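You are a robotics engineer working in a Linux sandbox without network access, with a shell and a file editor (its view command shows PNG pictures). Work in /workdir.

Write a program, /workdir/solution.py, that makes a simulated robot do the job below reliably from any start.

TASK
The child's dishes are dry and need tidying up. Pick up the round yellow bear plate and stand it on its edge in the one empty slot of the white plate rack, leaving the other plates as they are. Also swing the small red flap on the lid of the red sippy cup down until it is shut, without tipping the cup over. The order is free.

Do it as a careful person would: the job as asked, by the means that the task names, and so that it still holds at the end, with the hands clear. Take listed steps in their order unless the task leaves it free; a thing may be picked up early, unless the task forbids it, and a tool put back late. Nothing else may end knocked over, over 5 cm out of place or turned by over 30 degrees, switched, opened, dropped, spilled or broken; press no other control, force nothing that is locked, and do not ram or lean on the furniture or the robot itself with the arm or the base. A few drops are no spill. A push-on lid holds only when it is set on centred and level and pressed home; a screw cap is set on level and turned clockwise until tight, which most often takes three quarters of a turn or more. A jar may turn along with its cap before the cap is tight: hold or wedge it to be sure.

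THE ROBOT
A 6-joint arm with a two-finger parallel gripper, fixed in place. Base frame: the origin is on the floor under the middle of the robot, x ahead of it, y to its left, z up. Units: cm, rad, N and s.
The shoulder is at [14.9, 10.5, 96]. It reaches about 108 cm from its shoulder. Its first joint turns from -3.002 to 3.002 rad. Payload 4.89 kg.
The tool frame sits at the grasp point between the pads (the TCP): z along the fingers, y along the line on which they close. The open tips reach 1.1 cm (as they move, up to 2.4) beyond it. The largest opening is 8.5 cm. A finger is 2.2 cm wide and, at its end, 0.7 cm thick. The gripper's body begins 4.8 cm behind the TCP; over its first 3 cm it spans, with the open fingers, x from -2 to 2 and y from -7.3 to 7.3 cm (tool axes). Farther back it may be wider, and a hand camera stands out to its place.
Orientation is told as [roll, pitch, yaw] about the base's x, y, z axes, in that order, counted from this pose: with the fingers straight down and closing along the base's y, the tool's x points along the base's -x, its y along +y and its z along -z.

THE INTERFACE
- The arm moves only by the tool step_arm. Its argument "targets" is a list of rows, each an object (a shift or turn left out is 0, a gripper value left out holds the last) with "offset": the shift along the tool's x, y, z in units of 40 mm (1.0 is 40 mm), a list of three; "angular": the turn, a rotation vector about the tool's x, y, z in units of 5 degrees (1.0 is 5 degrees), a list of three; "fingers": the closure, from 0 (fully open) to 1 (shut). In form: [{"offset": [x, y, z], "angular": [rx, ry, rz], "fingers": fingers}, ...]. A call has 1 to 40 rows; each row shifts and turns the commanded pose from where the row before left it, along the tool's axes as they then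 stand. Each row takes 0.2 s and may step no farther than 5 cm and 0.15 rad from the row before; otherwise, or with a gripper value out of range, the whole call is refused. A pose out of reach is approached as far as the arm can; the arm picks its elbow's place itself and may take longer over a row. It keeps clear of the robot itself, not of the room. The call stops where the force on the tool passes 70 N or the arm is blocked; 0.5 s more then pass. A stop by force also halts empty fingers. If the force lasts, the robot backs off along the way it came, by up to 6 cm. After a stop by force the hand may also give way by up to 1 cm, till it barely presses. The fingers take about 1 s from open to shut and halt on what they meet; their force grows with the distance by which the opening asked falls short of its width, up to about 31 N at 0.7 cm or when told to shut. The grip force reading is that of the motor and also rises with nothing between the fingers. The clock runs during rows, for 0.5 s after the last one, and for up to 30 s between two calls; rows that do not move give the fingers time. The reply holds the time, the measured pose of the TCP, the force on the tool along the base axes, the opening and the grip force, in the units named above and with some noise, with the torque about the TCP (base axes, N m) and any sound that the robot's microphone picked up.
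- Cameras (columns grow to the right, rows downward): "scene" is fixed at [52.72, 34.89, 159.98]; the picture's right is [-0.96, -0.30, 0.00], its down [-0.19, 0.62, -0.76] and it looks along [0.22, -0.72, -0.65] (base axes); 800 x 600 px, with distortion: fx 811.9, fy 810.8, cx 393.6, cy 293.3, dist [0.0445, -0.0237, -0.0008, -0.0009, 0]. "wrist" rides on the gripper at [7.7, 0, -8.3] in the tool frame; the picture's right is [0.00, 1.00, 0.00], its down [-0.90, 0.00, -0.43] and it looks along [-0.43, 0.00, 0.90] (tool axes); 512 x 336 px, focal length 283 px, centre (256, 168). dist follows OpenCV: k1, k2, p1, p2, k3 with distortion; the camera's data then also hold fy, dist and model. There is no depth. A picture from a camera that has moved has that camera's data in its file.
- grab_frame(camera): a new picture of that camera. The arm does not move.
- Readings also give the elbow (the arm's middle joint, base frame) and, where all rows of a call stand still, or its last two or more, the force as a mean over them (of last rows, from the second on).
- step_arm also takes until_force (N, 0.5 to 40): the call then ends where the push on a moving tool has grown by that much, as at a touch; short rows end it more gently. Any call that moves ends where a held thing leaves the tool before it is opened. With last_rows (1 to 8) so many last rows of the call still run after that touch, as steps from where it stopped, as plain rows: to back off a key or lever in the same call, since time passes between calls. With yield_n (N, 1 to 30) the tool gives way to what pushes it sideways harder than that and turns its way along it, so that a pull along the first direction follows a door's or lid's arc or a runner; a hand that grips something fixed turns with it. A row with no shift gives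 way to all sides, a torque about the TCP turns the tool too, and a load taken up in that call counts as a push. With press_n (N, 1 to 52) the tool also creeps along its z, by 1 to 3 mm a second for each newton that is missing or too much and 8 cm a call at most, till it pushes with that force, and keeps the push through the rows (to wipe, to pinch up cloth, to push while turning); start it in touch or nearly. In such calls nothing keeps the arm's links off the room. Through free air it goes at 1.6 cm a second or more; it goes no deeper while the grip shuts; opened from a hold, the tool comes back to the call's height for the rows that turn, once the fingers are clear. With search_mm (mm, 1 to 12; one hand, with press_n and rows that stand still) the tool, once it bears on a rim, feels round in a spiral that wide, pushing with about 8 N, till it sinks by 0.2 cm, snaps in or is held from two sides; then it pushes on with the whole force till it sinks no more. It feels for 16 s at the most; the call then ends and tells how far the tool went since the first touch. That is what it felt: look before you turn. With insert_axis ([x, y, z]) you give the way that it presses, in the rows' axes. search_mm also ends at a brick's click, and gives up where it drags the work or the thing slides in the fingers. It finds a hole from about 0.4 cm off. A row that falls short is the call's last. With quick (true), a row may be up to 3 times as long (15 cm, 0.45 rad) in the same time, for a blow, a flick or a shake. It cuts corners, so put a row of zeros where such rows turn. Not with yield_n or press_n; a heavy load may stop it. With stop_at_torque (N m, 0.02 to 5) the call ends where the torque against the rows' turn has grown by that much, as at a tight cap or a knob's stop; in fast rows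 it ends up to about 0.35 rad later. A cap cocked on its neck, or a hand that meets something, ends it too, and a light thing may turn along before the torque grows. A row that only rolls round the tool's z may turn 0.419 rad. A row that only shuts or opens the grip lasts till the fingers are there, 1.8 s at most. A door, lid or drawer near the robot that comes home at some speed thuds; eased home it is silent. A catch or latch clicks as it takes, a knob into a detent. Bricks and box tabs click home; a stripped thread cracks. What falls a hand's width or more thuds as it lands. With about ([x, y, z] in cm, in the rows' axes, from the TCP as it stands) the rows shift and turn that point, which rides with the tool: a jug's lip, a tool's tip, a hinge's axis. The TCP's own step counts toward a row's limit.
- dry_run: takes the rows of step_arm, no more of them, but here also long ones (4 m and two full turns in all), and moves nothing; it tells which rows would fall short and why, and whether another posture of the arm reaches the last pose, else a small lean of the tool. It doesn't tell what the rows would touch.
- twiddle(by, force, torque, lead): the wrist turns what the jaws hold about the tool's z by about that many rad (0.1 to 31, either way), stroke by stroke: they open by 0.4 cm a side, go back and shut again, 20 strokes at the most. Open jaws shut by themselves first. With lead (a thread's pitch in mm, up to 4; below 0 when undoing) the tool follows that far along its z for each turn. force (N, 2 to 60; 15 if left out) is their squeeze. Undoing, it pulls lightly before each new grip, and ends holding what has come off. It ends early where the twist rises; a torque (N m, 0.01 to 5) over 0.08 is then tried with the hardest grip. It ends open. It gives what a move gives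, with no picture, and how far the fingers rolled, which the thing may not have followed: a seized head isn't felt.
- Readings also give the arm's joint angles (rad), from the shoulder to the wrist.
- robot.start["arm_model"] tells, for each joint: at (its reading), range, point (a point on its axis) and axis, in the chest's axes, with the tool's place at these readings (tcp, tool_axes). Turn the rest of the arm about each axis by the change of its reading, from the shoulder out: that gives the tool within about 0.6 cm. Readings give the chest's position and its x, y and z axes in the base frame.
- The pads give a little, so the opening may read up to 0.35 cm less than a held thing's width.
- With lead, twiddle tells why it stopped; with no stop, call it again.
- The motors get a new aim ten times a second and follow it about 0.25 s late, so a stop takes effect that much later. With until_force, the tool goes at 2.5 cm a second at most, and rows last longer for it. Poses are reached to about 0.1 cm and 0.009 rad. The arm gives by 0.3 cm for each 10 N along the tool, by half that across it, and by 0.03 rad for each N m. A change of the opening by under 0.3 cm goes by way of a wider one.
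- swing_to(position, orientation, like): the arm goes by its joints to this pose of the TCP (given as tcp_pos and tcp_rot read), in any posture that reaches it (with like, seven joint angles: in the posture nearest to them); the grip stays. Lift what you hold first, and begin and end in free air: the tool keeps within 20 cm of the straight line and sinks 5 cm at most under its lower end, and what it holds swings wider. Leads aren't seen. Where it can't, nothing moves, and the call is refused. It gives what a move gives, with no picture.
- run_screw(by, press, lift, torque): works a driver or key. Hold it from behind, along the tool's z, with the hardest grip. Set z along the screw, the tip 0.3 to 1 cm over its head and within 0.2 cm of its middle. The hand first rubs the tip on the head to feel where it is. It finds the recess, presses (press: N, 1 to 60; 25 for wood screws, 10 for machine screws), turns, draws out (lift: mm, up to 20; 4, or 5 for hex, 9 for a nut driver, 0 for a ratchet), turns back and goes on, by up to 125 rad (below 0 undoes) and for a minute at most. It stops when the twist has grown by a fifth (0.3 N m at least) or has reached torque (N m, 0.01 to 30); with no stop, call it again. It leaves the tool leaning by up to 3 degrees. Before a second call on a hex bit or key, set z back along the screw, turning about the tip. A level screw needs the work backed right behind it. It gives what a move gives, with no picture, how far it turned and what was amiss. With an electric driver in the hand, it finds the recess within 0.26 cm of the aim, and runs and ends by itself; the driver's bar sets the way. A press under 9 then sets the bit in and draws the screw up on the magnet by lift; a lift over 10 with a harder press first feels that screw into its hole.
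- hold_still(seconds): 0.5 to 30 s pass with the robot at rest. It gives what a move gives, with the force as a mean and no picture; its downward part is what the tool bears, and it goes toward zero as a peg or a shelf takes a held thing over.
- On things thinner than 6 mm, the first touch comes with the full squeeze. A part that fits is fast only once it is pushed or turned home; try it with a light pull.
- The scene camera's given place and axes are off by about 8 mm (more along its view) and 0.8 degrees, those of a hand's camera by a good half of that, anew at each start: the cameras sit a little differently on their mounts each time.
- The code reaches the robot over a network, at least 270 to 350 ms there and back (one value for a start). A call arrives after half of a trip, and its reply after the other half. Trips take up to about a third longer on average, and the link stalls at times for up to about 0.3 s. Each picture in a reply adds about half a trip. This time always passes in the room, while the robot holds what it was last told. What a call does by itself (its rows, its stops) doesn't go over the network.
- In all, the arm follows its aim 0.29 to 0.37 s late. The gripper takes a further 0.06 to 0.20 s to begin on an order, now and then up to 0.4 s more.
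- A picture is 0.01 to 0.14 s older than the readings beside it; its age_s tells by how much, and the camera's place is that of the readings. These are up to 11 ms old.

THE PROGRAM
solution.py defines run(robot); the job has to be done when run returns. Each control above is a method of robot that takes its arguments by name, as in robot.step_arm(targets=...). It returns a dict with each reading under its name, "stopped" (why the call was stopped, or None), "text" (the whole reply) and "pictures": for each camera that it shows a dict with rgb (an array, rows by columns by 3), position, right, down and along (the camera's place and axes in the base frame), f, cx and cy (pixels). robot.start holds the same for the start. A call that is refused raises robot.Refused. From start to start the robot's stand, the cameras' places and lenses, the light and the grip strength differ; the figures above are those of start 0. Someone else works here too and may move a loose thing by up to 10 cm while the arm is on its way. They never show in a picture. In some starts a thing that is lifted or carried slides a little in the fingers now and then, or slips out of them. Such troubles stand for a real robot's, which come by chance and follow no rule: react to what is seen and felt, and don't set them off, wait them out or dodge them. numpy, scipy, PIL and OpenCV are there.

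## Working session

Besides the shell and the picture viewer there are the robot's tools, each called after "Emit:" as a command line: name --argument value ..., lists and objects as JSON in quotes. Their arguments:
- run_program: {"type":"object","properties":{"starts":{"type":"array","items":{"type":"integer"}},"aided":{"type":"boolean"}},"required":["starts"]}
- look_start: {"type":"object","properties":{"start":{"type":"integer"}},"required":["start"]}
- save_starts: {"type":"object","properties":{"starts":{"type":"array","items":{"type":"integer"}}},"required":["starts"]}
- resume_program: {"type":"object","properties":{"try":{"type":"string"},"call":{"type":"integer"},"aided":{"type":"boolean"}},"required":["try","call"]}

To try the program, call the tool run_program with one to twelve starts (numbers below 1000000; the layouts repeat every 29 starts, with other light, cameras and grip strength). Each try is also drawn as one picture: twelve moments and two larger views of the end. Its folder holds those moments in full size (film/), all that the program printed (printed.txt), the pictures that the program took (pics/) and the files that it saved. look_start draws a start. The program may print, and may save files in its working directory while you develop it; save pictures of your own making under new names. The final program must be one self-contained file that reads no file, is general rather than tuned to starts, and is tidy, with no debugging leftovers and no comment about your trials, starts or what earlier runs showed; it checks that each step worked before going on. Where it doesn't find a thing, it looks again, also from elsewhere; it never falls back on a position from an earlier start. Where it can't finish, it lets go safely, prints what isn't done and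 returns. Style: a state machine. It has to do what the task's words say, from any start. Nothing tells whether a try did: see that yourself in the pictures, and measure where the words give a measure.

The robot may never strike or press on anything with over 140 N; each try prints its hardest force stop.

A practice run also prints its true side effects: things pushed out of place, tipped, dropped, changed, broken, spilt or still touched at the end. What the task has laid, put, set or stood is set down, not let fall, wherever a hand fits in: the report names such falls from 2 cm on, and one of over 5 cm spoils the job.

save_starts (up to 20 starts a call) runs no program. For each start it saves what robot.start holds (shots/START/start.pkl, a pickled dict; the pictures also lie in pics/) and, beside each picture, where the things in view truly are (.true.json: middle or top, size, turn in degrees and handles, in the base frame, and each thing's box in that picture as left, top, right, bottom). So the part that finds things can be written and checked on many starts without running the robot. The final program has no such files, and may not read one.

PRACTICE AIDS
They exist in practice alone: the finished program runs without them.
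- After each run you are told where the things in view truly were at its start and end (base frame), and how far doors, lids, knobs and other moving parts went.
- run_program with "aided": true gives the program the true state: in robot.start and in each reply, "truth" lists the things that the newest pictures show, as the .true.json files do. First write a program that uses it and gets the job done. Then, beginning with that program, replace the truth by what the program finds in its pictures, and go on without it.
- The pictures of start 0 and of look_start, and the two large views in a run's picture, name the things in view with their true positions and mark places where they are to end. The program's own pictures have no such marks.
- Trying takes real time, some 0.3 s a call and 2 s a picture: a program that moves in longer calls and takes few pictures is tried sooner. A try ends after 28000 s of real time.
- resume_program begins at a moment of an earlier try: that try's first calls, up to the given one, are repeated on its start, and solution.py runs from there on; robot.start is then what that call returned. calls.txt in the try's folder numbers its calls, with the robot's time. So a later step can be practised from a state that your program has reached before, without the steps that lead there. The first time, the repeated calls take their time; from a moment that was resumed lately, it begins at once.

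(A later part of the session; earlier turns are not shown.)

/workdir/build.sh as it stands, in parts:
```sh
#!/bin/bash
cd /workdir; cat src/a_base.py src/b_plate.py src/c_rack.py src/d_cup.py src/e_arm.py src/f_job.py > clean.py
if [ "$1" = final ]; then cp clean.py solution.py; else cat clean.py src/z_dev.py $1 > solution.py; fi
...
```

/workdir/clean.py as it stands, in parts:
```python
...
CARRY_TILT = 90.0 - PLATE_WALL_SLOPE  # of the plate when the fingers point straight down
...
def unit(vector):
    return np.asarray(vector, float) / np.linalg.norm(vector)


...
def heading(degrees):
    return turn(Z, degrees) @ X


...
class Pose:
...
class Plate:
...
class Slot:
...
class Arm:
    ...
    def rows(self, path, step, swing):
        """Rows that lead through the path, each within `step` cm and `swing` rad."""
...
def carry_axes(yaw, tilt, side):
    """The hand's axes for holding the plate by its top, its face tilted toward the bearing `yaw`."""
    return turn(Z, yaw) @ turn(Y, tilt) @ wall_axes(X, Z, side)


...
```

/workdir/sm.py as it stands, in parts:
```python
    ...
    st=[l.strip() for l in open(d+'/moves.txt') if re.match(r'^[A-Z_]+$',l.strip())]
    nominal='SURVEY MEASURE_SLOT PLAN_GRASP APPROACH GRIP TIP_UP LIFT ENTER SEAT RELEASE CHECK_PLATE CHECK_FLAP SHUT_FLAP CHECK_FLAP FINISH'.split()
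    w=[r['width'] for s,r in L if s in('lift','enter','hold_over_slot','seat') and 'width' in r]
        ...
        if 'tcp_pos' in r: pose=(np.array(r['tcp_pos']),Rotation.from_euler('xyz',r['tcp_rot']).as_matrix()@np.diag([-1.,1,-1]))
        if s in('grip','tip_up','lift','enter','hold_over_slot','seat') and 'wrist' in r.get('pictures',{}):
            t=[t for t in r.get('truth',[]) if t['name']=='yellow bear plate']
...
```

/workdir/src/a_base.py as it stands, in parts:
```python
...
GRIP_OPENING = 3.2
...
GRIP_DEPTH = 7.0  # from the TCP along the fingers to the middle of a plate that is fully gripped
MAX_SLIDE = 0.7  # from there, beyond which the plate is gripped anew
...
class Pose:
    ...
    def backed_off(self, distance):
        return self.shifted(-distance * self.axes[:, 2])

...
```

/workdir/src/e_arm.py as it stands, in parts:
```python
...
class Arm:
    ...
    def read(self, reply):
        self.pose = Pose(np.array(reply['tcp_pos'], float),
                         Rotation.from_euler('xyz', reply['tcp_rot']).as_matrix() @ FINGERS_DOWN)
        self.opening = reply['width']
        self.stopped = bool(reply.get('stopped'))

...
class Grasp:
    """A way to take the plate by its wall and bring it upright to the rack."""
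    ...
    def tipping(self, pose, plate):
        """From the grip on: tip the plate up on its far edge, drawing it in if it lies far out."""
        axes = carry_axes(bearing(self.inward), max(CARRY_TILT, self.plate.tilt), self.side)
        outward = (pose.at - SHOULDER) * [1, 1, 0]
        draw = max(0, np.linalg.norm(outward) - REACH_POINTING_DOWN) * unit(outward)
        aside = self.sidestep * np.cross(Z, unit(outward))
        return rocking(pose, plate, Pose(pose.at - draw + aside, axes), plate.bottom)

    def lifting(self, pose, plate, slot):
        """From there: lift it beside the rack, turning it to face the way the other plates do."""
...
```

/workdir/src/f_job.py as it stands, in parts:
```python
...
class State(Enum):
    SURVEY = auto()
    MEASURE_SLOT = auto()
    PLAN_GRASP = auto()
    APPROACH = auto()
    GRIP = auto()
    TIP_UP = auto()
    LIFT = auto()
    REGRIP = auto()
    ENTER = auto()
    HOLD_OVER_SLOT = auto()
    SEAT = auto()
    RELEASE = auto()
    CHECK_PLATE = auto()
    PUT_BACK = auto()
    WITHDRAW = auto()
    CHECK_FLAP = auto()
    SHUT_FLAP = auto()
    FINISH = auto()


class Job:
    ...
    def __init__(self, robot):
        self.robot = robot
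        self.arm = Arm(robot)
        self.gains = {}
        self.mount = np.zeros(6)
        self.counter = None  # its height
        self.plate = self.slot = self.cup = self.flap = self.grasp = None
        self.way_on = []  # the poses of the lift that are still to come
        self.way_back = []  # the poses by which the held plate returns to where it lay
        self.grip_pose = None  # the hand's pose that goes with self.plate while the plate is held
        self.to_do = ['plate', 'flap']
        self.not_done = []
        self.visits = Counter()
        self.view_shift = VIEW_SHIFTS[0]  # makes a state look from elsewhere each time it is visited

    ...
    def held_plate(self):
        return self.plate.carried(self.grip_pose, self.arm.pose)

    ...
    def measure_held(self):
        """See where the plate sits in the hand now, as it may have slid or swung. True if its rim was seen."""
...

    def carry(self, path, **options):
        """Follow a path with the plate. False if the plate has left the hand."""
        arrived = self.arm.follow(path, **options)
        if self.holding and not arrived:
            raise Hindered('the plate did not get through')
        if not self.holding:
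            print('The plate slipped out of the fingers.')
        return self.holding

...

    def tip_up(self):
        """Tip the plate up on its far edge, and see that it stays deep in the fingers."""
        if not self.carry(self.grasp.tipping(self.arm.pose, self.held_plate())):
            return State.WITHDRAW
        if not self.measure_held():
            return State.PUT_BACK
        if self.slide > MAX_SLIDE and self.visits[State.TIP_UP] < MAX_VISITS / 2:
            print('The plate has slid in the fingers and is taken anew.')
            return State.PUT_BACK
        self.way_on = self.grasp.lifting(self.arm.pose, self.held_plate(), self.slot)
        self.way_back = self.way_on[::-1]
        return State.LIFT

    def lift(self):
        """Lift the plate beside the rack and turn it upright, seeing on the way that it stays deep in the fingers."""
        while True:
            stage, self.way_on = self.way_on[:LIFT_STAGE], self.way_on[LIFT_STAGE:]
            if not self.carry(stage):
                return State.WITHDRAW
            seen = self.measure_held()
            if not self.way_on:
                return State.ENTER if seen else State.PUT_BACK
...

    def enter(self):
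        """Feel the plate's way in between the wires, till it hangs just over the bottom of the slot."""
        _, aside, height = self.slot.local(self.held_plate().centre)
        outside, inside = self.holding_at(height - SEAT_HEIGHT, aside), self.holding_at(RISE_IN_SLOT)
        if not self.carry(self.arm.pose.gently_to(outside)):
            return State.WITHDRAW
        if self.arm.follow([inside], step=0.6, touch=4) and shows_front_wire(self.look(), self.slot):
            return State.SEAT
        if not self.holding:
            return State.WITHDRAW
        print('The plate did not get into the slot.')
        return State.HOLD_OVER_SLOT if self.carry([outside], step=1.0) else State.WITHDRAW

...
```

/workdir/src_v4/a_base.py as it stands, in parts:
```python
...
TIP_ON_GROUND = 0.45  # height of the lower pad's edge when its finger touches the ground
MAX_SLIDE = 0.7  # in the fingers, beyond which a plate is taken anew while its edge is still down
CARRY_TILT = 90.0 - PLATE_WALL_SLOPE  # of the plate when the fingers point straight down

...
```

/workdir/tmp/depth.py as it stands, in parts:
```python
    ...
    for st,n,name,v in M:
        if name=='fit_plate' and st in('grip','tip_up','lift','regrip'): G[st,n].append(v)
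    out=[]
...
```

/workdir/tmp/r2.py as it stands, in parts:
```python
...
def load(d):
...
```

```bash
cd /workdir && rm -rf src_regrip && cp -r src src_regrip && cp src_v4/*.py src/ && python - <<'EOF'
def sub(f,a,b):
    s=open(f).read(); assert s.count(a)==1,(f,a,s.count(a)); open(f,'w').write(s.replace(a,b))
sub('src/a_base.py',"MAX_SLIDE = 0.7  # in the fingers, beyond which a plate is taken anew while its edge is still down\n",
"GRIP_DEPTH = 7.0  # along the fingers, from the TCP to the middle of a plate that is fully gripped\n"
"MAX_SLIDE = 0.7  # out of that grip, beyond which the plate is laid down and taken anew\n")
f='src/f_job.py'
sub(f,"    LIFT = auto()\n","    LIFT = auto()\n    TURN_UPRIGHT = auto()\n")
sub(f,"        self.way_back = []  # the poses by which the held plate returns to where it lay\n",
"        self.way_on = []  # the poses by which the lifted plate goes on to the rack\n        self.way_back = []  # the poses by which the held plate returns to where it lay\n")
sub(f,"    def carry(self","""    def grip_will_do(self):
        \"\"\"See whether the plate sits deep enough in the fingers. After two new grips, any hold has to do.\"\"\"
        if not self.measure_held():
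            return False
        slide = (self.plate.centre - self.grip_pose.at) @ self.grip_pose.axes[:, 2] - GRIP_DEPTH
        if slide > MAX_SLIDE and self.visits[State.TIP_UP] <= 2:
            print('The plate has slid in the fingers and is taken anew.')
            return False
        return True

    def carry(self""")
s=open(f).read()
a=s.index("    def tip_up(self):"); b=s.index("    def enter(self):")
s=s[:a]+'''    def tip_up(self):
        """Tip the plate up on its far edge."""
        if not self.carry(self.grasp.tipping(self.arm.pose, self.held_plate())):
            return State.WITHDRAW
        return State.LIFT if self.grip_will_do() else State.PUT_BACK

    def lift(self):
        """Lift the plate clear of where it lay, which takes a quarter of its way to the rack."""
        path = self.grasp.lifting(self.arm.pose, self.held_plate(), self.slot)
        self.way_on, self.way_back = path[len(path) // 4:], path[::-1]
        if not self.carry(path[:len(path) // 4]):
            return State.WITHDRAW
        return State.TURN_UPRIGHT if self.grip_will_do() else State.PUT_BACK

    def turn_upright(self):
        """Bring the plate beside the rack, turning it to face the way the other plates do."""
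        if not self.carry(self.way_on):
            return State.WITHDRAW
        return State.ENTER if self.measure_held() else State.PUT_BACK

'''+s[b:]
open(f,'w').write(s)
EOF
sed -i "s/TIP_UP LIFT ENTER/TIP_UP LIFT TURN_UPRIGHT ENTER/; s/if s in('grip','tip_up','lift','enter'/if s in('grip','tip_up','lift','turn_upright','enter'/" sm.py
sed -i "s/'lift','regrip'/'lift','turn_upright'/g" tmp/depth.py
cat > tmp/x_sh.py <<'EOF'

import os
def prepare(job):
    g = globals(); f = job.robot.f
    shallow = TESTS.get(os.getcwd().split('start')[-1], 0)
    print('TEST', shallow, file=f)
    around = Grasp.around
    Grasp.around = lambda s, height=0.15, opening=GRIP_OPENING: around(s, height, opening).backed_off(shallow if job.visits[State.GRIP] == 1 and job.robot.state == 'grip' else 0)
    mh = job.measure_held
    def measure():
        seen = mh()
        g['MAX_SLIDE'] = 9 if shallow and job.robot.state == 'tip_up' and job.visits[State.GRIP] == 1 else 0.7
        print('   held', seen, 'slide %.2f' % ((job.plate.centre - job.grip_pose.at) @ job.grip_pose.axes[:, 2] - 7), 'bottom %.2f' % job.plate.bottom, 'tilt %.0f' % job.plate.tilt, file=f)
        return seen
    job.measure_held = measure
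TESTS = {'214': 1.0, '215': 1.3, '216': 1.3, '217': 0.9}
EOF
./build.sh tmp/x_sh.py
```

```text
(no output)
```

Emit:
run_program --starts '[214,215,216,217,41,209]' --aided true

```text
start 214: the program ran to its end; ended at 279 s after 131 calls; force stops 0; side effects: none; picture: runs/035_start214/film.png
truly, at the start (base frame, cm): yellow bear plate middle [84.0, -11.0, 89.9], turned -90.0 degrees; sippy cup flap middle [71.6, 2.4, 100.1], turned to 110.0 degrees (shut 0.0, open 120.0)
truly, at the end (base frame, cm): yellow bear plate middle [70.1, -30.9, 98.8], turned 91.0 degrees; front plate rack slot top [69.7, -30.9, 89.7], turned -90.0 degrees; sippy cup flap middle [70.2, 2.2, 99.3], turned to -0.0 degrees (shut 0.0, open 120.0); sippy cup lid middle [71.8, 2.4, 95.1], turned -86.0 degrees; red sippy cup middle [71.8, 2.4, 93.2], turned -86.0 degrees; tap spout middle [88.5, 19.1, 116.5], turned to 0.0 degrees (shut -35.0, open 75.0); drying rack rod middle [77.3, 6.4, 88.4], turned to 0.0 degrees (shut -60.0, open 75.0); drying rack rod middle [77.3, 4.6, 88.4], turned to -0.0 degrees (shut -60.0, open 75.0); drying rack rod middle [77.3, 8.3, 88.4], turned to -0.0 degrees (shut -60.0, open 75.0); drying rack rod middle [77.3, 2.7, 88.4], turned to 0.0 degrees (shut -60.0, open 75.0); drying rack rod middle [77.3, 10.1, 88.4], turned to -0.0 degrees (shut -60.0, open 75.0); drying rack rod middle [77.3, 0.8, 88.4], turned to -0.0 degrees (shut -60.0, open 75.0); drying rack rod middle [77.3, -1.0, 88.4], turned to -0.0 degrees (shut -60.0, open 75.0); drying rack rod middle [77.3, -2.9, 88.4], turned to 0.0 degrees (shut -60.0, open 75.0); drying rack rod middle [77.3, -4.7, 88.4], turned to -0.0 degrees (shut -60.0, open 75.0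); roll-up drying rack middle [77.3, -6.6, 88.4], turned -90.0 degrees
truly, parts that move: sippy cup flap turns from 0 (shut) to 120 (open) degrees: 110 at the start, -0 to 110.1 on the way, -0 at the end; drying rack rod turns from -60 (shut) to 75 (open) degrees: -0 at the start, -0 to -0 on the way, -0 at the end; drying rack rod turns from -60 (shut) to 75 (open) degrees: 0 at the start, 0 to 0 on the way, 0 at the end; drying rack rod turns from -60 (shut) to 75 (open) degrees: 0 at the start, 0 to 0 on the way, 0 at the end; drying rack rod turns from -60 (shut) to 75 (open) degrees: -0 at the start, -0 to -0 on the way, -0 at the end; drying rack rod turns from -60 (shut) to 75 (open) degrees: 0 at the start, 0 to 0 on the way, -0 at the end; drying rack rod turns from -60 (shut) to 75 (open) degrees: 0 at the start, 0 to 0 on the way, 0 at the end; drying rack rod turns from -60 (shut) to 75 (open) degrees: -0 at the start, -0 to -0 on the way, 0 at the end
The plate has slid in the fingers and is taken anew.
The plate has slid in the fingers and is taken anew.
Done: the yellow plate stands in the rack and the sippy cup's flap is shut.

start 215: the program ran to its end; ended at 204 s after 96 calls; force stops 0; side effects: none; picture: runs/035_start215/film.png
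truly, at the start (base frame, cm): yellow bear plate middle [89.0, -16.0, 89.9], turned -90.0 degrees; front plate rack slot top [74.7, -35.9, 89.7], turned -90.0 degrees; sippy cup flap middle [76.6, -2.6, 100.1], turned to 110.0 degrees (shut 0.0, open 120.0); sippy cup lid middle [76.8, -2.6, 95.1], turned -86.0 degrees; red sippy cup middle [76.8, -2.6, 93.2], turned -86.0 degrees
truly, at the end (base frame, cm): yellow bear plate middle [75.2, -35.9, 98.8], turned 90.0 degrees; front plate rack slot top [74.7, -35.9, 89.7], turned -90.0 degrees; sippy cup flap middle [75.2, -2.8, 99.3], turned to -0.0 degrees (shut 0.0, open 120.0); sippy cup lid middle [76.8, -2.6, 95.1], turned -86.0 degrees; red sippy cup middle [76.8, -2.6, 93.2], turned -86.0 degrees; tap spout middle [93.5, 14.1, 116.5], turned to 0.0 degrees (shut -35.0, open 75.0); drying rack rod middle [82.3, 1.4, 88.4], turned to 0.0 degrees (shut -60.0, open 75.0); drying rack rod middle [82.3, -0.4, 88.4], turned to -0.0 degrees (shut -60.0, open 75.0); drying rack rod middle [82.3, 3.3, 88.4], turned to -0.0 degrees (shut -60.0, open 75.0); drying rack rod middle [82.3, -2.3, 88.4], turned to 0.0 degrees (shut -60.0, open 75.0); drying rack rod middle [82.3, 5.1, 88.4], turned to 0.0 degrees (shut -60.0, open 75.0); drying rack rod middle [82.3, -4.2, 88.4], turned to -0.0 degrees (shut -60.0, open 75.0); drying rack rod middle [82.3, -6.0, 88.4], turned to -0.0 degrees (shut -60.0, open 75.0); drying rack rod middle [82.3, -7.9, 88.4], turned to 0.0 degrees (shut -60.0, open 75.0); drying rack rod middle [82.3, -9.7, 88.4], turned to -0.0 degrees (shut -60.0, open 75.0); roll-up drying rack middle [82.3, -11.6, 88.4], turned -90.0 degrees
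truly, parts that move: sippy cup flap turns from 0 (shut) to 120 (open) degrees: 110 at the start, -0 to 110.1 on the way, -0 at the end; drying rack rod turns from -60 (shut) to 75 (open) degrees: -0 at the start, -0 to -0 on the way, -0 at the end; drying rack rod turns from -60 (shut) to 75 (open) degrees: 0 at the start, 0 to 0 on the way, 0 at the end; drying rack rod turns from -60 (shut) to 75 (open) degrees: 0 at the start, 0 to 0 on the way, 0 at the end; drying rack rod turns from -60 (shut) to 75 (open) degrees: -0 at the start, -0 to -0 on the way, -0 at the end; drying rack rod turns from -60 (shut) to 75 (open) degrees: 0 at the start, 0 to 0 on the way, -0 at the end; drying rack rod turns from -60 (shut) to 75 (open) degrees: 0 at the start, 0 to 0 on the way, 0 at the end; drying rack rod turns from -60 (shut) to 75 (open) degrees: -0 at the start, -0 to -0 on the way, 0 at the end
The plate has slid in the fingers and is taken anew.
Done: the yellow plate stands in the rack and the sippy cup's flap is shut.

start 216: the program ran to its end; ended at 283 s after 129 calls; force stops 0; side effects: none; picture: runs/035_start216/film.png
truly, at the start (base frame, cm): yellow bear plate middle [94.0, -11.0, 89.9], turned -90.0 degrees; front plate rack slot top [79.7, -30.9, 89.7], turned -90.0 degrees; sippy cup flap middle [81.6, 2.4, 100.1], turned to 110.0 degrees (shut 0.0, open 120.0)
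truly, at the end (base frame, cm): yellow bear plate middle [80.1, -31.0, 98.9], turned -88.0 degrees; front plate rack slot top [79.7, -30.9, 89.7], turned -90.0 degrees; sippy cup flap middle [78.7, 3.6, 99.3], turned to -0.0 degrees (shut 0.0, open 120.0); sippy cup lid middle [80.2, 3.2, 95.1], turned -104.0 degrees; red sippy cup middle [80.2, 3.2, 93.2], turned -104.0 degrees; tap spout middle [98.5, 19.1, 116.5], turned to 0.0 degrees (shut -35.0, open 75.0); drying rack rod middle [87.3, 6.4, 88.4], turned to 0.0 degrees (shut -60.0, open 75.0); drying rack rod middle [87.3, 8.3, 88.4], turned to -0.0 degrees (shut -60.0, open 75.0); drying rack rod middle [87.3, 4.5, 88.4], turned to 0.0 degrees (shut -60.0, open 75.0); drying rack rod middle [87.3, 10.1, 88.4], turned to 0.0 degrees (shut -60.0, open 75.0); drying rack rod middle [87.3, 2.7, 88.4], turned to -0.0 degrees (shut -60.0, open 75.0); drying rack rod middle [87.3, 0.8, 88.4], turned to -0.0 degrees (shut -60.0, open 75.0); drying rack rod middle [87.3, -1.0, 88.4], turned to 0.0 degrees (shut -60.0, open 75.0); drying rack rod middle [87.3, -2.9, 88.4], turned to -0.0 degrees (shut -60.0, open 75.0); drying rack rod middle [87.3, -4.7, 88.4], turned to 0.0 degrees (shut -60.0, open 75.0); roll-up drying rack middle [87.3, -6.6, 88.4], turned -90.0 degrees
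truly, parts that move: sippy cup flap turns from 0 (shut) to 120 (open) degrees: 110 at the start, -0 to 110.1 on the way, -0 at the end; drying rack rod turns from -60 (shut) to 75 (open) degrees: -0 at the start, -0 to -0 on the way, -0 at the end; drying rack rod turns from -60 (shut) to 75 (open) degrees: 0 at the start, 0 to 0.1 on the way, 0 at the end; drying rack rod turns from -60 (shut) to 75 (open) degrees: 0 at the start, -0.1 to 0 on the way, 0 at the end; drying rack rod turns from -60 (shut) to 75 (open) degrees: -0 at the start, -0.1 to -0 on the way, -0 at the end; drying rack rod turns from -60 (shut) to 75 (open) degrees: 0 at the start, -0.2 to 0 on the way, -0 at the end; drying rack rod turns from -60 (shut) to 75 (open) degrees: 0 at the start, 0 to 0.2 on the way, 0 at the end; drying rack rod turns from -60 (shut) to 75 (open) degrees: -0 at the start, -0 to -0 on the way, 0 at the end
The plate has slid in the fingers and is taken anew.
The plate slipped out of the fingers.
Done: the yellow plate stands in the rack and the sippy cup's flap is shut.

start 217: the program ran to its end; ended at 200 s after 96 calls; force stops 0; side effects: none; picture: runs/035_start217/film.png
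truly, at the start (base frame, cm): yellow bear plate middle [84.0, -11.0, 89.9], turned -90.0 degrees; front plate rack slot top [69.7, -30.9, 89.7], turned -90.0 degrees; sippy cup flap middle [71.6, 2.4, 100.1], turned to 110.0 degrees (shut 0.0, open 120.0); brown eared plate middle [74.3, -31.1, 99.0], turned -90.0 degrees; blue rimmed plate middle [78.5, -30.9, 98.2], turned -90.0 degrees; sippy cup lid middle [71.8, 2.4, 95.1], turned -86.0 degrees; pink scalloped plate middle [82.9, -30.9, 99.0], turned -91.0 degrees; drying rack rod middle [77.3, -19.6, 88.4], turned to 0.0 degrees (shut -60.0, open 75.0); drying rack rod middle [77.3, -21.4, 88.4], turned to -0.0 degrees (shut -60.0, open 75.0); drying rack rod middle [77.3, -17.7, 88.4], turned to 0.0 degrees (shut -60.0, open 75.0); red sippy cup middle [71.8, 2.4, 93.2], turned -86.0 degrees; lion straw topper middle [75.5, -47.9, 100.4], turned -123.0 degrees; drying rack rod middle [77.3, -15.9, 88.4], turned to -0.0 degrees (shut -60.0, open 75.0); drying rack rod middle [77.3, -14.0, 88.4], turned to 0.0 degrees (shut -60.0, open 75.0); white plate rack middle [78.5, -30.9, 95.6], turned -90.0 degrees; drying rack rod middle [77.3, -12.2, 88.4], turned to -0.0 degrees (shut -60.0, open 75.0)
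truly, at the end (base frame, cm): yellow bear plate middle [70.3, -30.9, 98.8], turned 90.0 degrees; front plate rack slot top [69.7, -30.9, 89.7], turned -90.0 degrees; sippy cup flap middle [70.2, 2.2, 99.3], turned to -0.0 degrees (shut 0.0, open 120.0); sippy cup lid middle [71.8, 2.4, 95.1], turned -86.0 degrees; red sippy cup middle [71.8, 2.4, 93.2], turned -86.0 degrees; drying rack rod middle [77.3, 6.4, 88.4], turned to 0.0 degrees (shut -60.0, open 75.0); drying rack rod middle [77.3, 4.6, 88.4], turned to -0.0 degrees (shut -60.0, open 75.0); drying rack rod middle [77.3, 8.3, 88.4], turned to -0.0 degrees (shut -60.0, open 75.0); drying rack rod middle [77.3, 2.7, 88.4], turned to 0.0 degrees (shut -60.0, open 75.0); drying rack rod middle [77.3, 10.1, 88.4], turned to -0.0 degrees (shut -60.0, open 75.0); drying rack rod middle [77.3, 0.8, 88.4], turned to -0.0 degrees (shut -60.0, open 75.0); drying rack rod middle [77.3, -1.0, 88.4], turned to -0.0 degrees (shut -60.0, open 75.0); drying rack rod middle [77.3, -2.9, 88.4], turned to 0.0 degrees (shut -60.0, open 75.0); drying rack rod middle [77.3, -4.7, 88.4], turned to -0.0 degrees (shut -60.0, open 75.0); roll-up drying rack middle [77.3, -6.6, 88.4], turned -90.0 degrees; drying rack rod middle [77.3, -8.4, 88.4], turned to 0.0 degrees (shut -60.0, open 75.0)
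truly, parts that move: sippy cup flap turns from 0 (shut) to 120 (open) degrees: 110 at the start, -0 to 110.1 on the way, -0 at the end; drying rack rod turns from -60 (shut) to 75 (open) degrees: 0 at the start, 0 to 0 on the way, -0 at the end; drying rack rod turns from -60 (shut) to 75 (open) degrees: -0 at the start, -0 to -0 on the way, -0 at the end; drying rack rod turns from -60 (shut) to 75 (open) degrees: 0 at the start, 0 to 0 on the way, -0 at the end; drying rack rod turns from -60 (shut) to 75 (open) degrees: -0 at the start, -0 to -0 on the way, -0 at the end; drying rack rod turns from -60 (shut) to 75 (open) degrees: 0 at the start, 0 to 0 on the way, 0 at the end; drying rack rod turns from -60 (shut) to 75 (open) degrees: -0 at the start, -0 to -0 on the way, 0 at the end; drying rack rod turns from -60 (shut) to 75 (open) degrees: 0 at the start, 0 to 0 on the way, -0 at the end
The plate has slid in the fingers and is taken anew.
Done: the yellow plate stands in the rack and the sippy cup's flap is shut.

start 41: the program ran to its end; ended at 130 s after 61 calls; force stops 0; side effects: none; picture: runs/035_start41/film.png
truly, at the start (base frame, cm): yellow bear plate middle [89.0, -16.0, 89.9], turned -90.0 degrees; sippy cup flap middle [76.6, -2.6, 100.1], turned to 110.0 degrees (shut 0.0, open 120.0)
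truly, at the end (base frame, cm): yellow bear plate middle [75.1, -35.9, 98.8], turned 90.0 degrees; front plate rack slot top [74.7, -35.9, 89.7], turned -90.0 degrees; sippy cup flap middle [75.2, -2.8, 99.3], turned to -0.0 degrees (shut 0.0, open 120.0); sippy cup lid middle [76.8, -2.6, 95.1], turned -86.0 degrees; red sippy cup middle [76.8, -2.6, 93.2], turned -86.0 degrees; tap spout middle [93.5, 14.1, 116.5], turned to 0.0 degrees (shut -35.0, open 75.0); drying rack rod middle [82.3, 1.4, 88.4], turned to 0.0 degrees (shut -60.0, open 75.0); drying rack rod middle [82.3, -0.4, 88.4], turned to -0.0 degrees (shut -60.0, open 75.0); drying rack rod middle [82.3, 3.3, 88.4], turned to -0.0 degrees (shut -60.0, open 75.0); drying rack rod middle [82.3, -2.3, 88.4], turned to 0.0 degrees (shut -60.0, open 75.0); drying rack rod middle [82.3, 5.1, 88.4], turned to 0.0 degrees (shut -60.0, open 75.0); drying rack rod middle [82.3, -4.2, 88.4], turned to 0.0 degrees (shut -60.0, open 75.0); drying rack rod middle [82.3, -6.0, 88.4], turned to -0.0 degrees (shut -60.0, open 75.0); drying rack rod middle [82.3, -7.9, 88.4], turned to 0.0 degrees (shut -60.0, open 75.0); drying rack rod middle [82.3, -9.7, 88.4], turned to -0.0 degrees (shut -60.0, open 75.0); roll-up drying rack middle [82.3, -11.6, 88.4], turned -90.0 degrees
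truly, parts that move: sippy cup flap turns from 0 (shut) to 120 (open) degrees: 110 at the start, -0 to 110 on the way, -0 at the end; drying rack rod turns from -60 (shut) to 75 (open) degrees: 0 at the start, 0 to 0 on the way, -0 at the end; drying rack rod turns from -60 (shut) to 75 (open) degrees: -0 at the start, -0 to -0 on the way, 0 at the end; drying rack rod turns from -60 (shut) to 75 (open) degrees: -0 at the start, -0 to -0 on the way, 0 at the end; drying rack rod turns from -60 (shut) to 75 (open) degrees: 0 at the start, 0 to 0 on the way, -0 at the end; drying rack rod turns from -60 (shut) to 75 (open) degrees: 0 at the start, 0 to 0 on the way, -0 at the end; drying rack rod turns from -60 (shut) to 75 (open) degrees: 0 at the start, 0 to 0 on the way, 0 at the end; drying rack rod turns from -60 (shut) to 75 (open) degrees: -0 at the start, -0 to -0 on the way, 0 at the end
Done: the yellow plate stands in the rack and the sippy cup's flap is shut.

start 209: the program ran to its end; ended at 128 s after 61 calls; force stops 0; side effects: none; picture: runs/035_start209/film.png
truly, at the start (base frame, cm): yellow bear plate middle [89.0, -16.0, 89.9], turned -90.0 degrees; front plate rack slot top [74.7, -35.9, 89.7], turned -90.0 degrees; sippy cup flap middle [76.6, -2.6, 100.1], turned to 110.0 degrees (shut 0.0, open 120.0); sippy cup lid middle [76.8, -2.6, 95.1], turned -86.0 degrees; red sippy cup middle [76.8, -2.6, 93.2], turned -86.0 degrees; tap spout middle [93.5, 14.1, 116.5], turned to 0.0 degrees (shut -35.0, open 75.0); drying rack rod middle [82.3, 5.1, 88.4], turned to 0.0 degrees (shut -60.0, open 75.0); drying rack rod middle [82.3, 3.3, 88.4], turned to -0.0 degrees (shut -60.0, open 75.0); drying rack rod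 middle [82.3, 1.4, 88.4], turned to 0.0 degrees (shut -60.0, open 75.0); drying rack rod middle [82.3, -0.4, 88.4], turned to 0.0 degrees (shut -60.0, open 75.0); drying rack rod middle [82.3, -2.3, 88.4], turned to -0.0 degrees (shut -60.0, open 75.0); drying rack rod middle [82.3, -4.2, 88.4], turned to 0.0 degrees (shut -60.0, open 75.0); drying rack rod middle [82.3, -6.0, 88.4], turned to -0.0 degrees (shut -60.0, open 75.0)
truly, at the end (base frame, cm): yellow bear plate middle [75.1, -35.9, 98.8], turned 90.0 degrees; front plate rack slot top [74.7, -35.9, 89.7], turned -90.0 degrees; sippy cup flap middle [75.2, -2.8, 99.3], turned to -0.0 degrees (shut 0.0, open 120.0); sippy cup lid middle [76.8, -2.6, 95.1], turned -86.0 degrees; red sippy cup middle [76.8, -2.6, 93.2], turned -86.0 degrees; tap spout middle [93.5, 14.1, 116.5], turned to 0.0 degrees (shut -35.0, open 75.0); drying rack rod middle [82.3, 1.4, 88.4], turned to 0.0 degrees (shut -60.0, open 75.0); drying rack rod middle [82.3, -0.4, 88.4], turned to -0.0 degrees (shut -60.0, open 75.0); drying rack rod middle [82.3, 3.3, 88.4], turned to -0.0 degrees (shut -60.0, open 75.0); drying rack rod middle [82.3, -2.3, 88.4], turned to 0.0 degrees (shut -60.0, open 75.0); drying rack rod middle [82.3, 5.1, 88.4], turned to 0.0 degrees (shut -60.0, open 75.0); drying rack rod middle [82.3, -4.2, 88.4], turned to 0.0 degrees (shut -60.0, open 75.0); drying rack rod middle [82.3, -6.0, 88.4], turned to -0.0 degrees (shut -60.0, open 75.0); drying rack rod middle [82.3, -7.9, 88.4], turned to 0.0 degrees (shut -60.0, open 75.0); drying rack rod middle [82.3, -9.7, 88.4], turned to -0.0 degrees (shut -60.0, open 75.0); roll-up drying rack middle [82.3, -11.6, 88.4], turned -90.0 degrees
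truly, parts that move: sippy cup flap turns from 0 (shut) to 120 (open) degrees: 110 at the start, -0 to 110 on the way, -0 at the end; tap spout turns from -35 (shut) to 75 (open) degrees: 0 at the start, 0 to 0 on the way, 0 at the end; drying rack rod turns from -60 (shut) to 75 (open) degrees: 0 at the start, 0 to 0 on the way, 0 at the end; drying rack rod turns from -60 (shut) to 75 (open) degrees: -0 at the start, -0 to -0 on the way, -0 at the end; drying rack rod turns from -60 (shut) to 75 (open) degrees: 0 at the start, 0 to 0 on the way, 0 at the end; drying rack rod turns from -60 (shut) to 75 (open) degrees: 0 at the start, 0 to 0 on the way, -0 at the end; drying rack rod turns from -60 (shut) to 75 (open) degrees: -0 at the start, -0 to -0 on the way, 0 at the end; drying rack rod turns from -60 (shut) to 75 (open) degrees: 0 at the start, 0 to 0 on the way, 0 at the end
Done: the yellow plate stands in the rack and the sippy cup's flap is shut.
```

```bash
cd /workdir && python sm.py 035 | cut -c1-420; for s in 214 216; do echo == $s; grep -E "^[A-Z_]+$|held|left the tool|thud" runs/035_start$s/moves.txt | cut -c1-150 | tr '\n' ';' ; echo; done; sed -n '/^TURN_UPRIGHT/,/^APPROACH/p' runs/035_start216/moves.txt | cut -c1-170 | head -30
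```

```text
035_start41 ok rel [7.8, 7.7, 7.8, 8.5, None] seat [108.82] Fmax 5 tilt 85 ['(0, 1, 2, 6)'] []
035_start209 ok rel [8.1, 7.8, 8.2, 8.1, None] seat [108.62] Fmax 6 tilt 85 ['(-6, 1, 0, 6)'] []
035_start214 SURVEY MEASURE_SLOT PLAN_GRASP APPROACH GRIP TIP_UP LIFT PUT_BACK WITHDRAW SURVEY MEASURE_SLOT PLAN_GRASP APPROACH GRIP TIP_UP LIFT PUT_BACK WITHDRAW SURVEY MEASURE_SLOT PLAN_GRASP APPROACH GRIP TIP_UP LIFT TURN_UPRIGHT ENTER SEAT RELEASE CHECK_PLATE CHECK_FLAP SHUT_FLAP CHECK_FLAP FINISH rel [9.1, 8.9, 9.4, 8.0, 8.0, 8.9, 8.1, 7.8, 8.2, 8.6, None] seat [109.6] Fmax 8 tilt 85 ['(-6, 1, 0, 6)'] []
035_start215 SURVEY MEASURE_SLOT PLAN_GRASP APPROACH GRIP TIP_UP LIFT PUT_BACK WITHDRAW SURVEY MEASURE_SLOT PLAN_GRASP APPROACH GRIP TIP_UP LIFT TURN_UPRIGHT ENTER SEAT RELEASE CHECK_PLATE CHECK_FLAP SHUT_FLAP CHECK_FLAP FINISH rel [9.0, 8.9, 9.6, 8.0, 7.9, 8.0, 8.0, None] seat [108.46] Fmax 7 tilt 86 ['(-6, 1, 0, 6)'] []
035_start216 SURVEY MEASURE_SLOT PLAN_GRASP APPROACH GRIP TIP_UP LIFT PUT_BACK WITHDRAW SURVEY MEASURE_SLOT PLAN_GRASP APPROACH GRIP TIP_UP LIFT TURN_UPRIGHT WITHDRAW SURVEY MEASURE_SLOT PLAN_GRASP APPROACH GRIP TIP_UP LIFT TURN_UPRIGHT ENTER SEAT RELEASE CHECK_PLATE CHECK_FLAP SHUT_FLAP CHECK_FLAP FINISH rel [9.1, 9.0, 10.1, 8.0, 7.9, 8.0, 8.0, 7.9, 8.2, 8.7, None] seat [109.23] Fmax 6 tilt 85 ['(0, 1, 0, 6)'] []
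035_start217 SURVEY MEASURE_SLOT PLAN_GRASP APPROACH GRIP TIP_UP LIFT PUT_BACK WITHDRAW SURVEY MEASURE_SLOT PLAN_GRASP APPROACH GRIP TIP_UP LIFT TURN_UPRIGHT ENTER SEAT RELEASE CHECK_PLATE CHECK_FLAP SHUT_FLAP CHECK_FLAP FINISH rel [8.6, 8.5, 9.6, 7.9, 7.8, 8.0, 8.0, None] seat [109.08] Fmax 6 tilt 86 ['(0, 1, 2, 6)'] []
== 214
SURVEY;MEASURE_SLOT;PLAN_GRASP;APPROACH;GRIP;   held True slide 0.98 bottom 88.82 tilt 1;TIP_UP;   held True slide 0.84 bottom 89.45 tilt 45;LIFT;   held True slide 1.33 bottom 94.45 tilt 53;PUT_BACK;   held True slide 1.53 bottom 90.09 tilt 50;WITHDRAW;SURVEY;MEASURE_SLOT;PLAN_GRASP;APPROACH;GRIP;   held True slide -0.11 bottom 88.84 tilt 1;TIP_UP;   held True slide -0.12 bottom 89.37 tilt 48;LIFT;   held True slide 0.87 bottom 94.31 tilt 51;PUT_BACK;   held True slide 0.86 bottom 90.06 tilt 49;WITHDRAW;SURVEY;MEASURE_SLOT;PLAN_GRASP;APPROACH;GRIP;   held True slide -0.02 bottom 88.79 tilt 2;TIP_UP;   held True slide -0.22 bottom 89.34 tilt 45;LIFT;   held True slide 0.24 bottom 94.52 tilt 51;TURN_UPRIGHT;   held True slide 0.40 bottom 95.55 tilt 90;ENTER;SEAT;RELEASE;CHECK_PLATE;CHECK_FLAP;SHUT_FLAP;   125 9 6 [69.69, 2.25, 101.94] F [-0.7, 0.1, 2.1] w 0.0 t 268.6 stopped in row 9: the force on the tool changed by as much a thud ;CHECK_FLAP;FINISH;
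== 216
SURVEY;MEASURE_SLOT;PLAN_GRASP;APPROACH;GRIP;   held True slide 1.45 bottom 88.55 tilt 3;TIP_UP;   held True slide 1.39 bottom 88.87 tilt 46;LIFT;   held True slide 2.44 bottom 93.11 tilt 58;PUT_BACK;   held True slide 2.44 bottom 90.49 tilt 57;WITHDRAW;SURVEY;MEASURE_SLOT;PLAN_GRASP;APPROACH;GRIP;   held True slide 0.29 bottom 88.59 tilt 1;TIP_UP;   held True slide 0.16 bottom 88.94 tilt 48;LIFT;   held True slide 0.33 bottom 94.87 tilt 50;TURN_UPRIGHT;   71 30  [79.13, -11.45, 114.38] F [0.0, -0.3, 0.0] w 0.0 t 156.0 stopped in row 25: the held thing left the tool; the command  ;WITHDRAW;SURVEY;MEASURE_SLOT;PLAN_GRASP;APPROACH;GRIP;   held True slide 0.37 bottom 88.60 tilt 0;TIP_UP;   held True slide 0.15 bottom 89.18 tilt 48;LIFT;   held True slide 0.43 bottom 94.67 tilt 51;TURN_UPRIGHT;   held True slide 0.97 bottom 95.03 tilt 90;ENTER;SEAT;RELEASE;CHECK_PLATE;CHECK_FLAP;SHUT_FLAP;   123 9 6 [78.08, 3.74, 101.94] F [1.8, 0.9, 1.4] w 0.01 t 272.2 stopped in row 9: the force on the tool changed by as much a thud ;CHECK_FLAP;FINISH;
TURN_UPRIGHT
   71 30  [79.13, -11.45, 114.38] F [0.0, -0.3, 0.0] w 0.0 t 156.0 stopped in row 25: the held thing left the tool; the command  
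   -> WITHDRAW cpu 0.0 plate (array([ 79.84, -11.  , 104.99]), array([-0.94, -0.34,  0.07]), np.float64(0.78)) slot (array([ 79.88, -30.93,  87.9 ]), np.float64(-0.3), np
WITHDRAW
   72 1  [79.12, -11.51, 114.36] F [-0.7, -0.9, 0.6] w 1.21 t 157.6   
   73 7 15 [75.15, -12.97, 119.84] F [0.0, -0.1, 0.1] w 1.21 t 161.5   
   74 4  [70.19, -13.08, 126.01] F [-0.8, 0.5, -0.6] w 1.21 t 163.4   
   -> SURVEY cpu 0.0 plate (array([ 85.53, -10.59, 101.47]), array([ 0.75, -0.16,  0.64]), np.float64(0.78)) slot (array([ 79.88, -30.93,  87.9 ]), np.float64(-0.3), np.f
SURVEY
   75 pic {'camera': 'scene'}
      TRUTH yellow bear plate [91.6 -8.9 89.9] 103.0 0 None
      TRUTH sippy cup flap [ 80.1   3.3 100.1] None None 110.1
      TRUTH sippy cup lid [80.2  3.2 95.1] -104.0 0 None
   76 dry every row is in reach
   77 16  [62.34, -19.29, 130.66] F [-0.5, 0.8, -0.7] w 8.52 t 168.8   
   78 pic {'camera': 'wrist'}
   -> MEASURE_SLOT cpu 0.2 plate (array([91.24, -8.92, 89.83]), array([ 0., -0.,  1.]), np.float64(1.0)) slot (array([ 79.88, -30.93,  87.9 ]), np.float64(-0.3), np.float
MEASURE_SLOT
   -> PLAN_GRASP cpu 0.0 plate (array([91.24, -8.92, 89.83]), array([ 0., -0.,  1.]), np.float64(1.0)) slot (array([ 79.88, -30.93,  87.9 ]), np.float64(-0.3), np.float64
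PLAN_GRASP
   79 8  [75.16, -15.33, 117.08] F [0.0, 0.3, -0.7] w 8.52 t 172.2   
   80 pic {'camera': 'wrist'}
   81 8  [75.16, -7.33, 116.9] F [0.4, 0.8, 0.0] w 8.52 t 175.4   
   82 pic {'camera': 'wrist'}
   83 dry every row is in reach
   -> APPROACH cpu 2.4 plate (array([91.29, -8.89, 89.86]), array([-0., -0.,  1.]), np.float64(1.0)) slot (array([ 79.88, -30.93,  87.9 ]), np.float64(-0.3), np.float64(0
APPROACH
TURN_UPRIGHT
   103 32  [78.45, -11.44, 114.3] F [-0.3, 0.0, -3.4] w 0.52 t 225.9   
   104 pic {'camera': 'wrist'}
```

```bash
cd /workdir && ls runs/035_start216/film; sed -n '/^TIP_UP/,/^PUT_BACK/p' runs/035_start216/moves.txt | cut -c1-120 | head -14; python - <<'EOF'
import pickle
L=pickle.load(open('runs/035_start216/log.pkl','rb'))
print(L[70][1]['text'][:900])
EOF
```

```text
00_0s.png
01_20s.png
02_33s.png
03_47s.png
04_75s.png
05_96s.png
06_111s.png
07_125s.png
08_164s.png
09_193s.png
10_237s.png
11_283s.png
TIP_UP
   31 20  [83.97, -10.05, 104.05] F [-0.3, 0.1, -1.3] w 0.42 t 66.8   
   32 pic {'camera': 'wrist'}
      TRUTH yellow bear plate [ 89.6 -11.   95. ] -96.0 46 None
   held True slide 1.39 bottom 88.87 tilt 46
   -> LIFT cpu 0.5 plate (array([ 89.35, -11.01,  94.94]), array([ 0.7 , -0.14,  0.7 ]), np.float64(0.75)) slot (array([
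LIFT
   33 10  [80.8, -9.56, 110.69] F [-0.6, -0.2, -3.7] w 0.44 t 71.0   
   34 pic {'camera': 'wrist'}
      TRUTH yellow bear plate [ 84.7 -10.7 100.5] -102.0 58 None
   held True slide 2.44 bottom 93.11 tilt 58
   -> PUT_BACK cpu 0.5 plate (array([ 84.37, -10.67, 100.59]), array([ 0.82, -0.22,  0.53]), np.float64(0.76)) slot (arr
PUT_BACK
TIP_UP
time_s: 156.0
tcp_pos: [79.13, -11.45, 114.38]
tcp_rot: [0.649, 0.002, -1.217]
contact_force: [0.0, -0.3, 0.0]
wrist_torque: [-0.04, -0.01, -0.05]
width: 0.0
grasp_force: 17.7
joint angles: [-0.49, 0.305, 0.0, 1.454, 2.225, 1.101, 0.84]
elbow: [17.42, -5.33, 136.46]
joints allow a turn about the tool's z of: [2.094, -3.84]
chest position: [-0.01, 0.02, 95.98]
chest axes: [[1.0, 0.0001, 0.0001], [-0.0001, 1.0, -0.0001], [-0.0001, 0.0001, 1.0]]
stopped in row 25: the held thing left the tool; the commanded pose is now the measured one
```

View /workdir/runs/035_start216/film.png

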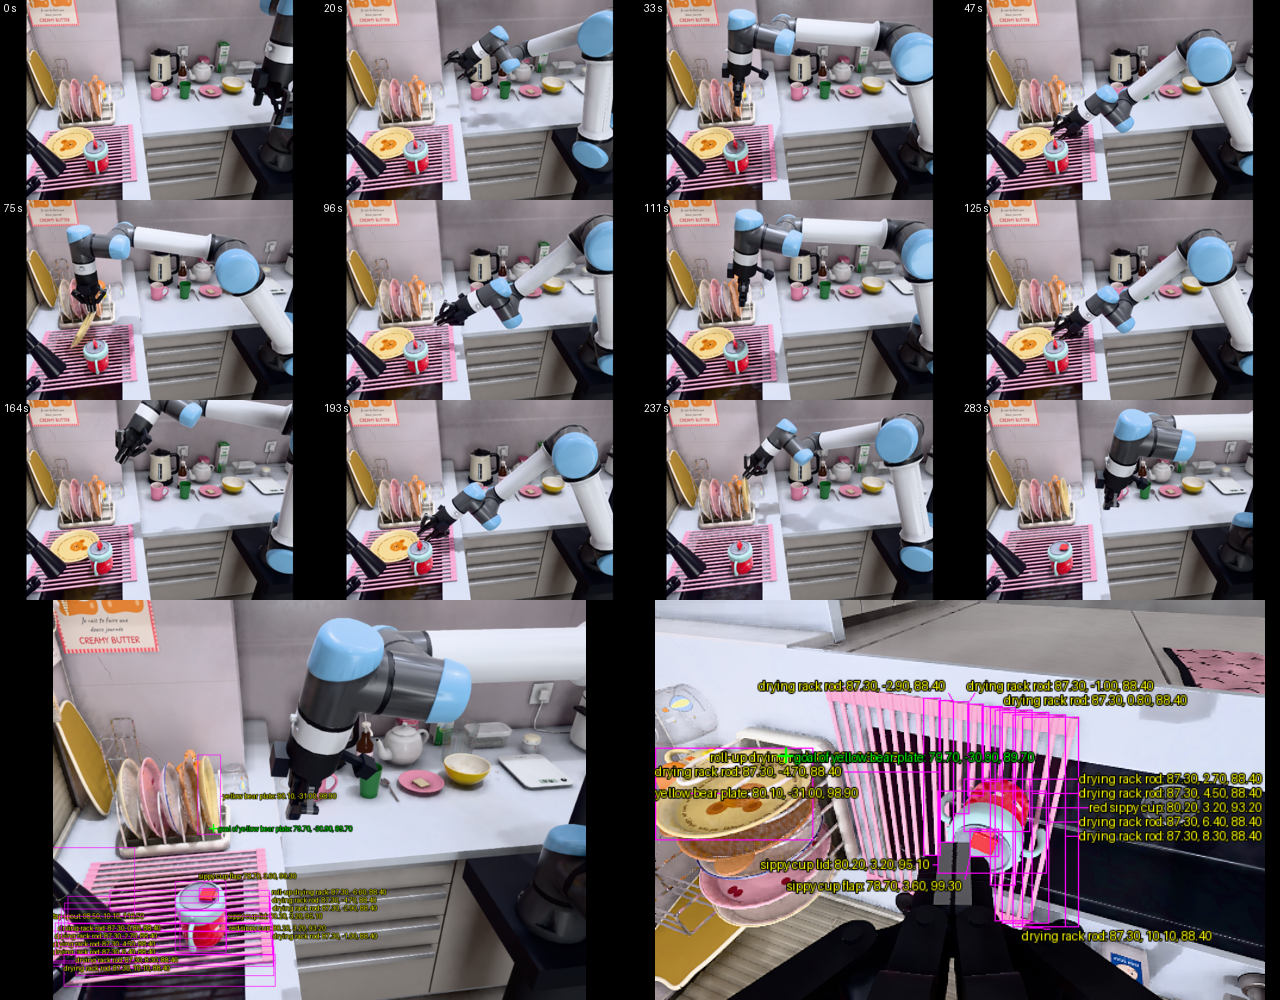

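```bash
cd /workdir && sed -n '66,76p' runs/035_start216/calls.txt | cut -c1-260; grep -n "TURN_UPRIGHT" -B12 runs/035_start216/moves.txt | head -24 | cut -c1-330
```

```text
66 139.6 s grab_frame
67 145.2 s step_arm
68 145.6 s grab_frame
69 149.4 s step_arm
70 149.7 s grab_frame
71 156.0 s step_arm
72 157.6 s step_arm
73 161.5 s step_arm
74 163.4 s step_arm
75 163.7 s grab_frame
76 164.5 s dry_run
110-   -> TIP_UP cpu 0.4 plate (array([ 94.63, -11.24,  89.75]), array([-0.01, -0.01,  1.  ]), np.float64(0.78)) slot (array([ 79.88, -30.93,  87.9 ]), np.float64(-0.3), np.float64(0.88)) cup (array([81.78,  2.44, 98.82]), 92, np.float64(0.82)) flap None grasp (-6, 1, 0, 6)
111-TIP_UP
112-   67 20  [84.09, -9.74, 103.16] F [0.1, -0.7, -2.2] w 0.36 t 145.2   
113-   68 pic {'camera': 'wrist'}
114-      TRUTH yellow bear plate [ 89.5 -10.3  95.2] -96.0 48 None
115-   held True slide 0.16 bottom 88.94 tilt 48
116-   -> LIFT cpu 0.4 plate (array([ 89.1 , -10.39,  95.3 ]), array([ 0.74, -0.09,  0.66]), np.float64(0.77)) slot (array([ 79.88, -30.93,  87.9 ]), np.float64(-0.3), np.float64(0.88)) cup (array([81.78,  2.44, 98.82]), 92, np.float64(0.82)) flap None grasp (-6, 1, 0, 6)
117-LIFT
118-   69 10  [80.83, -9.43, 109.56] F [-0.4, 0.8, -3.7] w 0.36 t 149.4   
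119-   70 pic {'camera': 'wrist'}
120-      TRUTH yellow bear plate [ 85.9 -10.5 101.4] -102.0 50 None
121-   held True slide 0.33 bottom 94.87 tilt 50
122:   -> TURN_UPRIGHT cpu 0.4 plate (array([ 85.53, -10.59, 101.47]), array([ 0.75, -0.16,  0.64]), np.float64(0.78)) slot (array([ 79.88, -30.93,  87.9 ]), np.float64(-0.3), np.float64(0.88)) cup (array([81.78,  2.44, 98.82]), 92, np.float64(0.82)) flap None grasp (-6, 1, 0, 6)
123:TURN_UPRIGHT
--
169-   -> TIP_UP cpu 0.4 plate (array([92.43, -9.09, 89.75]), array([-0.01, -0.  ,  1.  ]), np.float64(0.8)) slot (array([ 79.88, -30.93,  87.9 ]), np.float64(-0.3), np.float64(0.88)) cup (array([80.21,  3.33, 98.78]), 76, np.float64(0.88)) flap None grasp (0, 1, 0, 6)
170-TIP_UP
171-   99 20  [82.97, -8.87, 103.34] F [-0.1, 0.1, -0.8] w 0.55 t 213.4   
172-   100 pic {'camera': 'wrist'}
173-      TRUTH yellow bear plate [88.5 -8.9 95.4] 100.0 48 None
174-   held True slide 0.15 bottom 89.18 tilt 48
175-   -> LIFT cpu 0.4 plate (array([88.18, -8.97, 95.52]), array([0.74, 0.01, 0.67]), np.float64(0.76)) slot (array([ 79.88, -30.93,  87.9 ]), np.float64(-0.3), np.float64(0.88)) cup (array([80.21,  3.33, 98.78]), 76, np.float64(0.88)) flap None grasp (0, 1, 0, 6)
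176-LIFT
177-   101 10  [80.0, -8.98, 109.63] F [0.4, -0.8, -3.4] w 0.55 t 217.5   
```

```bash
cd /workdir && cat clean.py > solution.py && cat >> solution.py <<'EOF'

def run(robot):
    np.set_printoptions(precision=2, suppress=True, linewidth=200)
    arm = Arm(robot)
    slot = Slot(np.array([79.88, -30.93, 87.9]), -0.3)
    n = unit([0.74, -0.09, 0.66]); held = Plate(np.array([89.1, -10.39, 95.3]) + n, n)
    g = Grasp(Plate(np.array([93.5, -11, 90.9]), Z), heading(-6), 1, 0, 6)
    pose = Pose(np.array([84.09, -9.74, 103.16]), carry_axes(-6, CARRY_TILT, 1))
    path = g.lifting(pose, held, slot)[10:]
    for a, b in ((0, 14), (14, 18), (18, 20), (20, 22), (22, 24), (24, 26), (26, 30)):
        rep = robot.step_arm(targets=arm.rows(path[a:b], 4, 0.148)); arm.read(rep)
        p = robot.grab_frame(camera='wrist')
        t = [t for t in p.get('truth', []) if t['name'] == 'yellow bear plate']
        print(b, rep['contact_force'], rep['wrist_torque'], rep['width'], rep['stopped'], t and ((np.array(t[0]['centre']) - arm.pose.at) @ arm.pose.axes, t[0]['centre'], t[0]['tilt']))
        robot.grab_frame(camera='scene')
        if rep['stopped']: break
EOF
```

```text
(no output)
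```

Emit:
resume_program --try "035_start216" --call 70 --aided true

```text
start 216: the program ran to its end; ended at 163 s after 12 calls; force stops 0; side effects: sippy cup was pushed out of place; picture: runs/036_start216/film.png
truly, at the start (base frame, cm): yellow bear plate middle [94.0, -11.0, 89.9], turned -90.0 degrees; front plate rack slot top [79.7, -30.9, 89.7], turned -90.0 degrees; sippy cup flap middle [81.6, 2.4, 100.1], turned to 110.0 degrees (shut 0.0, open 120.0)
truly, at the end (base frame, cm): yellow bear plate middle [88.7, -4.8, 89.9], turned 122.0 degrees; front plate rack slot top [79.7, -30.9, 89.7], turned -90.0 degrees; sippy cup flap middle [76.8, 8.3, 100.1], turned to 110.1 degrees (shut 0.0, open 120.0); brown eared plate middle [84.3, -31.1, 99.0], turned -90.0 degrees; sippy cup lid middle [76.9, 8.2, 95.1], turned -138.0 degrees; drying rack rod middle [87.3, -10.3, 88.4], turned to 0.0 degrees (shut -60.0, open 75.0); drying rack rod middle [87.3, -12.2, 88.4], turned to 0.1 degrees (shut -60.0, open 75.0); drying rack rod middle [87.3, -8.4, 88.4], turned to -0.0 degrees (shut -60.0, open 75.0); drying rack rod middle [87.3, -14.0, 88.4], turned to -0.3 degrees (shut -60.0, open 75.0); blue rimmed plate middle [88.5, -30.9, 98.2], turned -90.0 degrees; roll-up drying rack middle [87.3, -6.6, 88.4], turned -90.0 degrees; drying rack rod middle [87.3, -15.9, 88.4], turned to 0.2 degrees (shut -60.0, open 75.0); drying rack rod middle [87.3, -4.7, 88.4], turned to 0.0 degrees (shut -60.0, open 75.0); drying rack rod middle [87.3, -17.7, 88.4], turned to -0.0 degrees (shut -60.0, open 75.0); drying rack rod middle [87.3, -2.9, 88.4], turned to -0.0 degrees (shut -60.0, open 75.0); drying rack rod middle [87.3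, -19.6, 88.4], turned to -0.0 degrees (shut -60.0, open 75.0)
truly, parts that move: sippy cup flap turns from 0 (shut) to 120 (open) degrees: 110 at the start, 110 to 110.1 on the way, 110.1 at the end; drying rack rod turns from -60 (shut) to 75 (open) degrees: -0 at the start, -0 to 0.2 on the way, 0.2 at the end; drying rack rod turns from -60 (shut) to 75 (open) degrees: 0 at the start, -0.3 to 0.1 on the way, -0.3 at the end; drying rack rod turns from -60 (shut) to 75 (open) degrees: 0 at the start, 0 to 0.1 on the way, -0 at the end; drying rack rod turns from -60 (shut) to 75 (open) degrees: -0 at the start, -0.1 to 0.1 on the way, 0.1 at the end; drying rack rod turns from -60 (shut) to 75 (open) degrees: 0 at the start, 0 to 0 on the way, -0 at the end; drying rack rod turns from -60 (shut) to 75 (open) degrees: 0 at the start, -0.1 to 0 on the way, 0 at the end; drying rack rod turns from -60 (shut) to 75 (open) degrees: -0 at the start, -0 to -0 on the way, -0 at the end
14 [0.1, -0.7, -3.5] [0.04, 0.01, 0.02] 0.4 None (array([ 0.09, -5.28,  9.05]), [79.1, -10.3, 103.5], 72)
18 [-0.2, -0.1, -3.3] [-0.01, 0.03, -0.01] 0.4 None (array([ 0.03, -5.17,  9.64]), [79.9, -10.1, 103.2], 80)
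20 [0.4, 0.5, 0.0] [-0.02, 0.02, 0.02] 0.02 None (array([-1.43, -2.01, 21.78]), [88.9, -6.4, 95.1], 46)
22 [-0.1, 1.1, 0.1] [0.0, 0.02, 0.0] 0.02 stopped in row 1: the held thing left the tool; the commanded pose is now the measured one (array([-0.01, -4.08, 26.44]), [88.7, -4.8, 89.9], 0)
```

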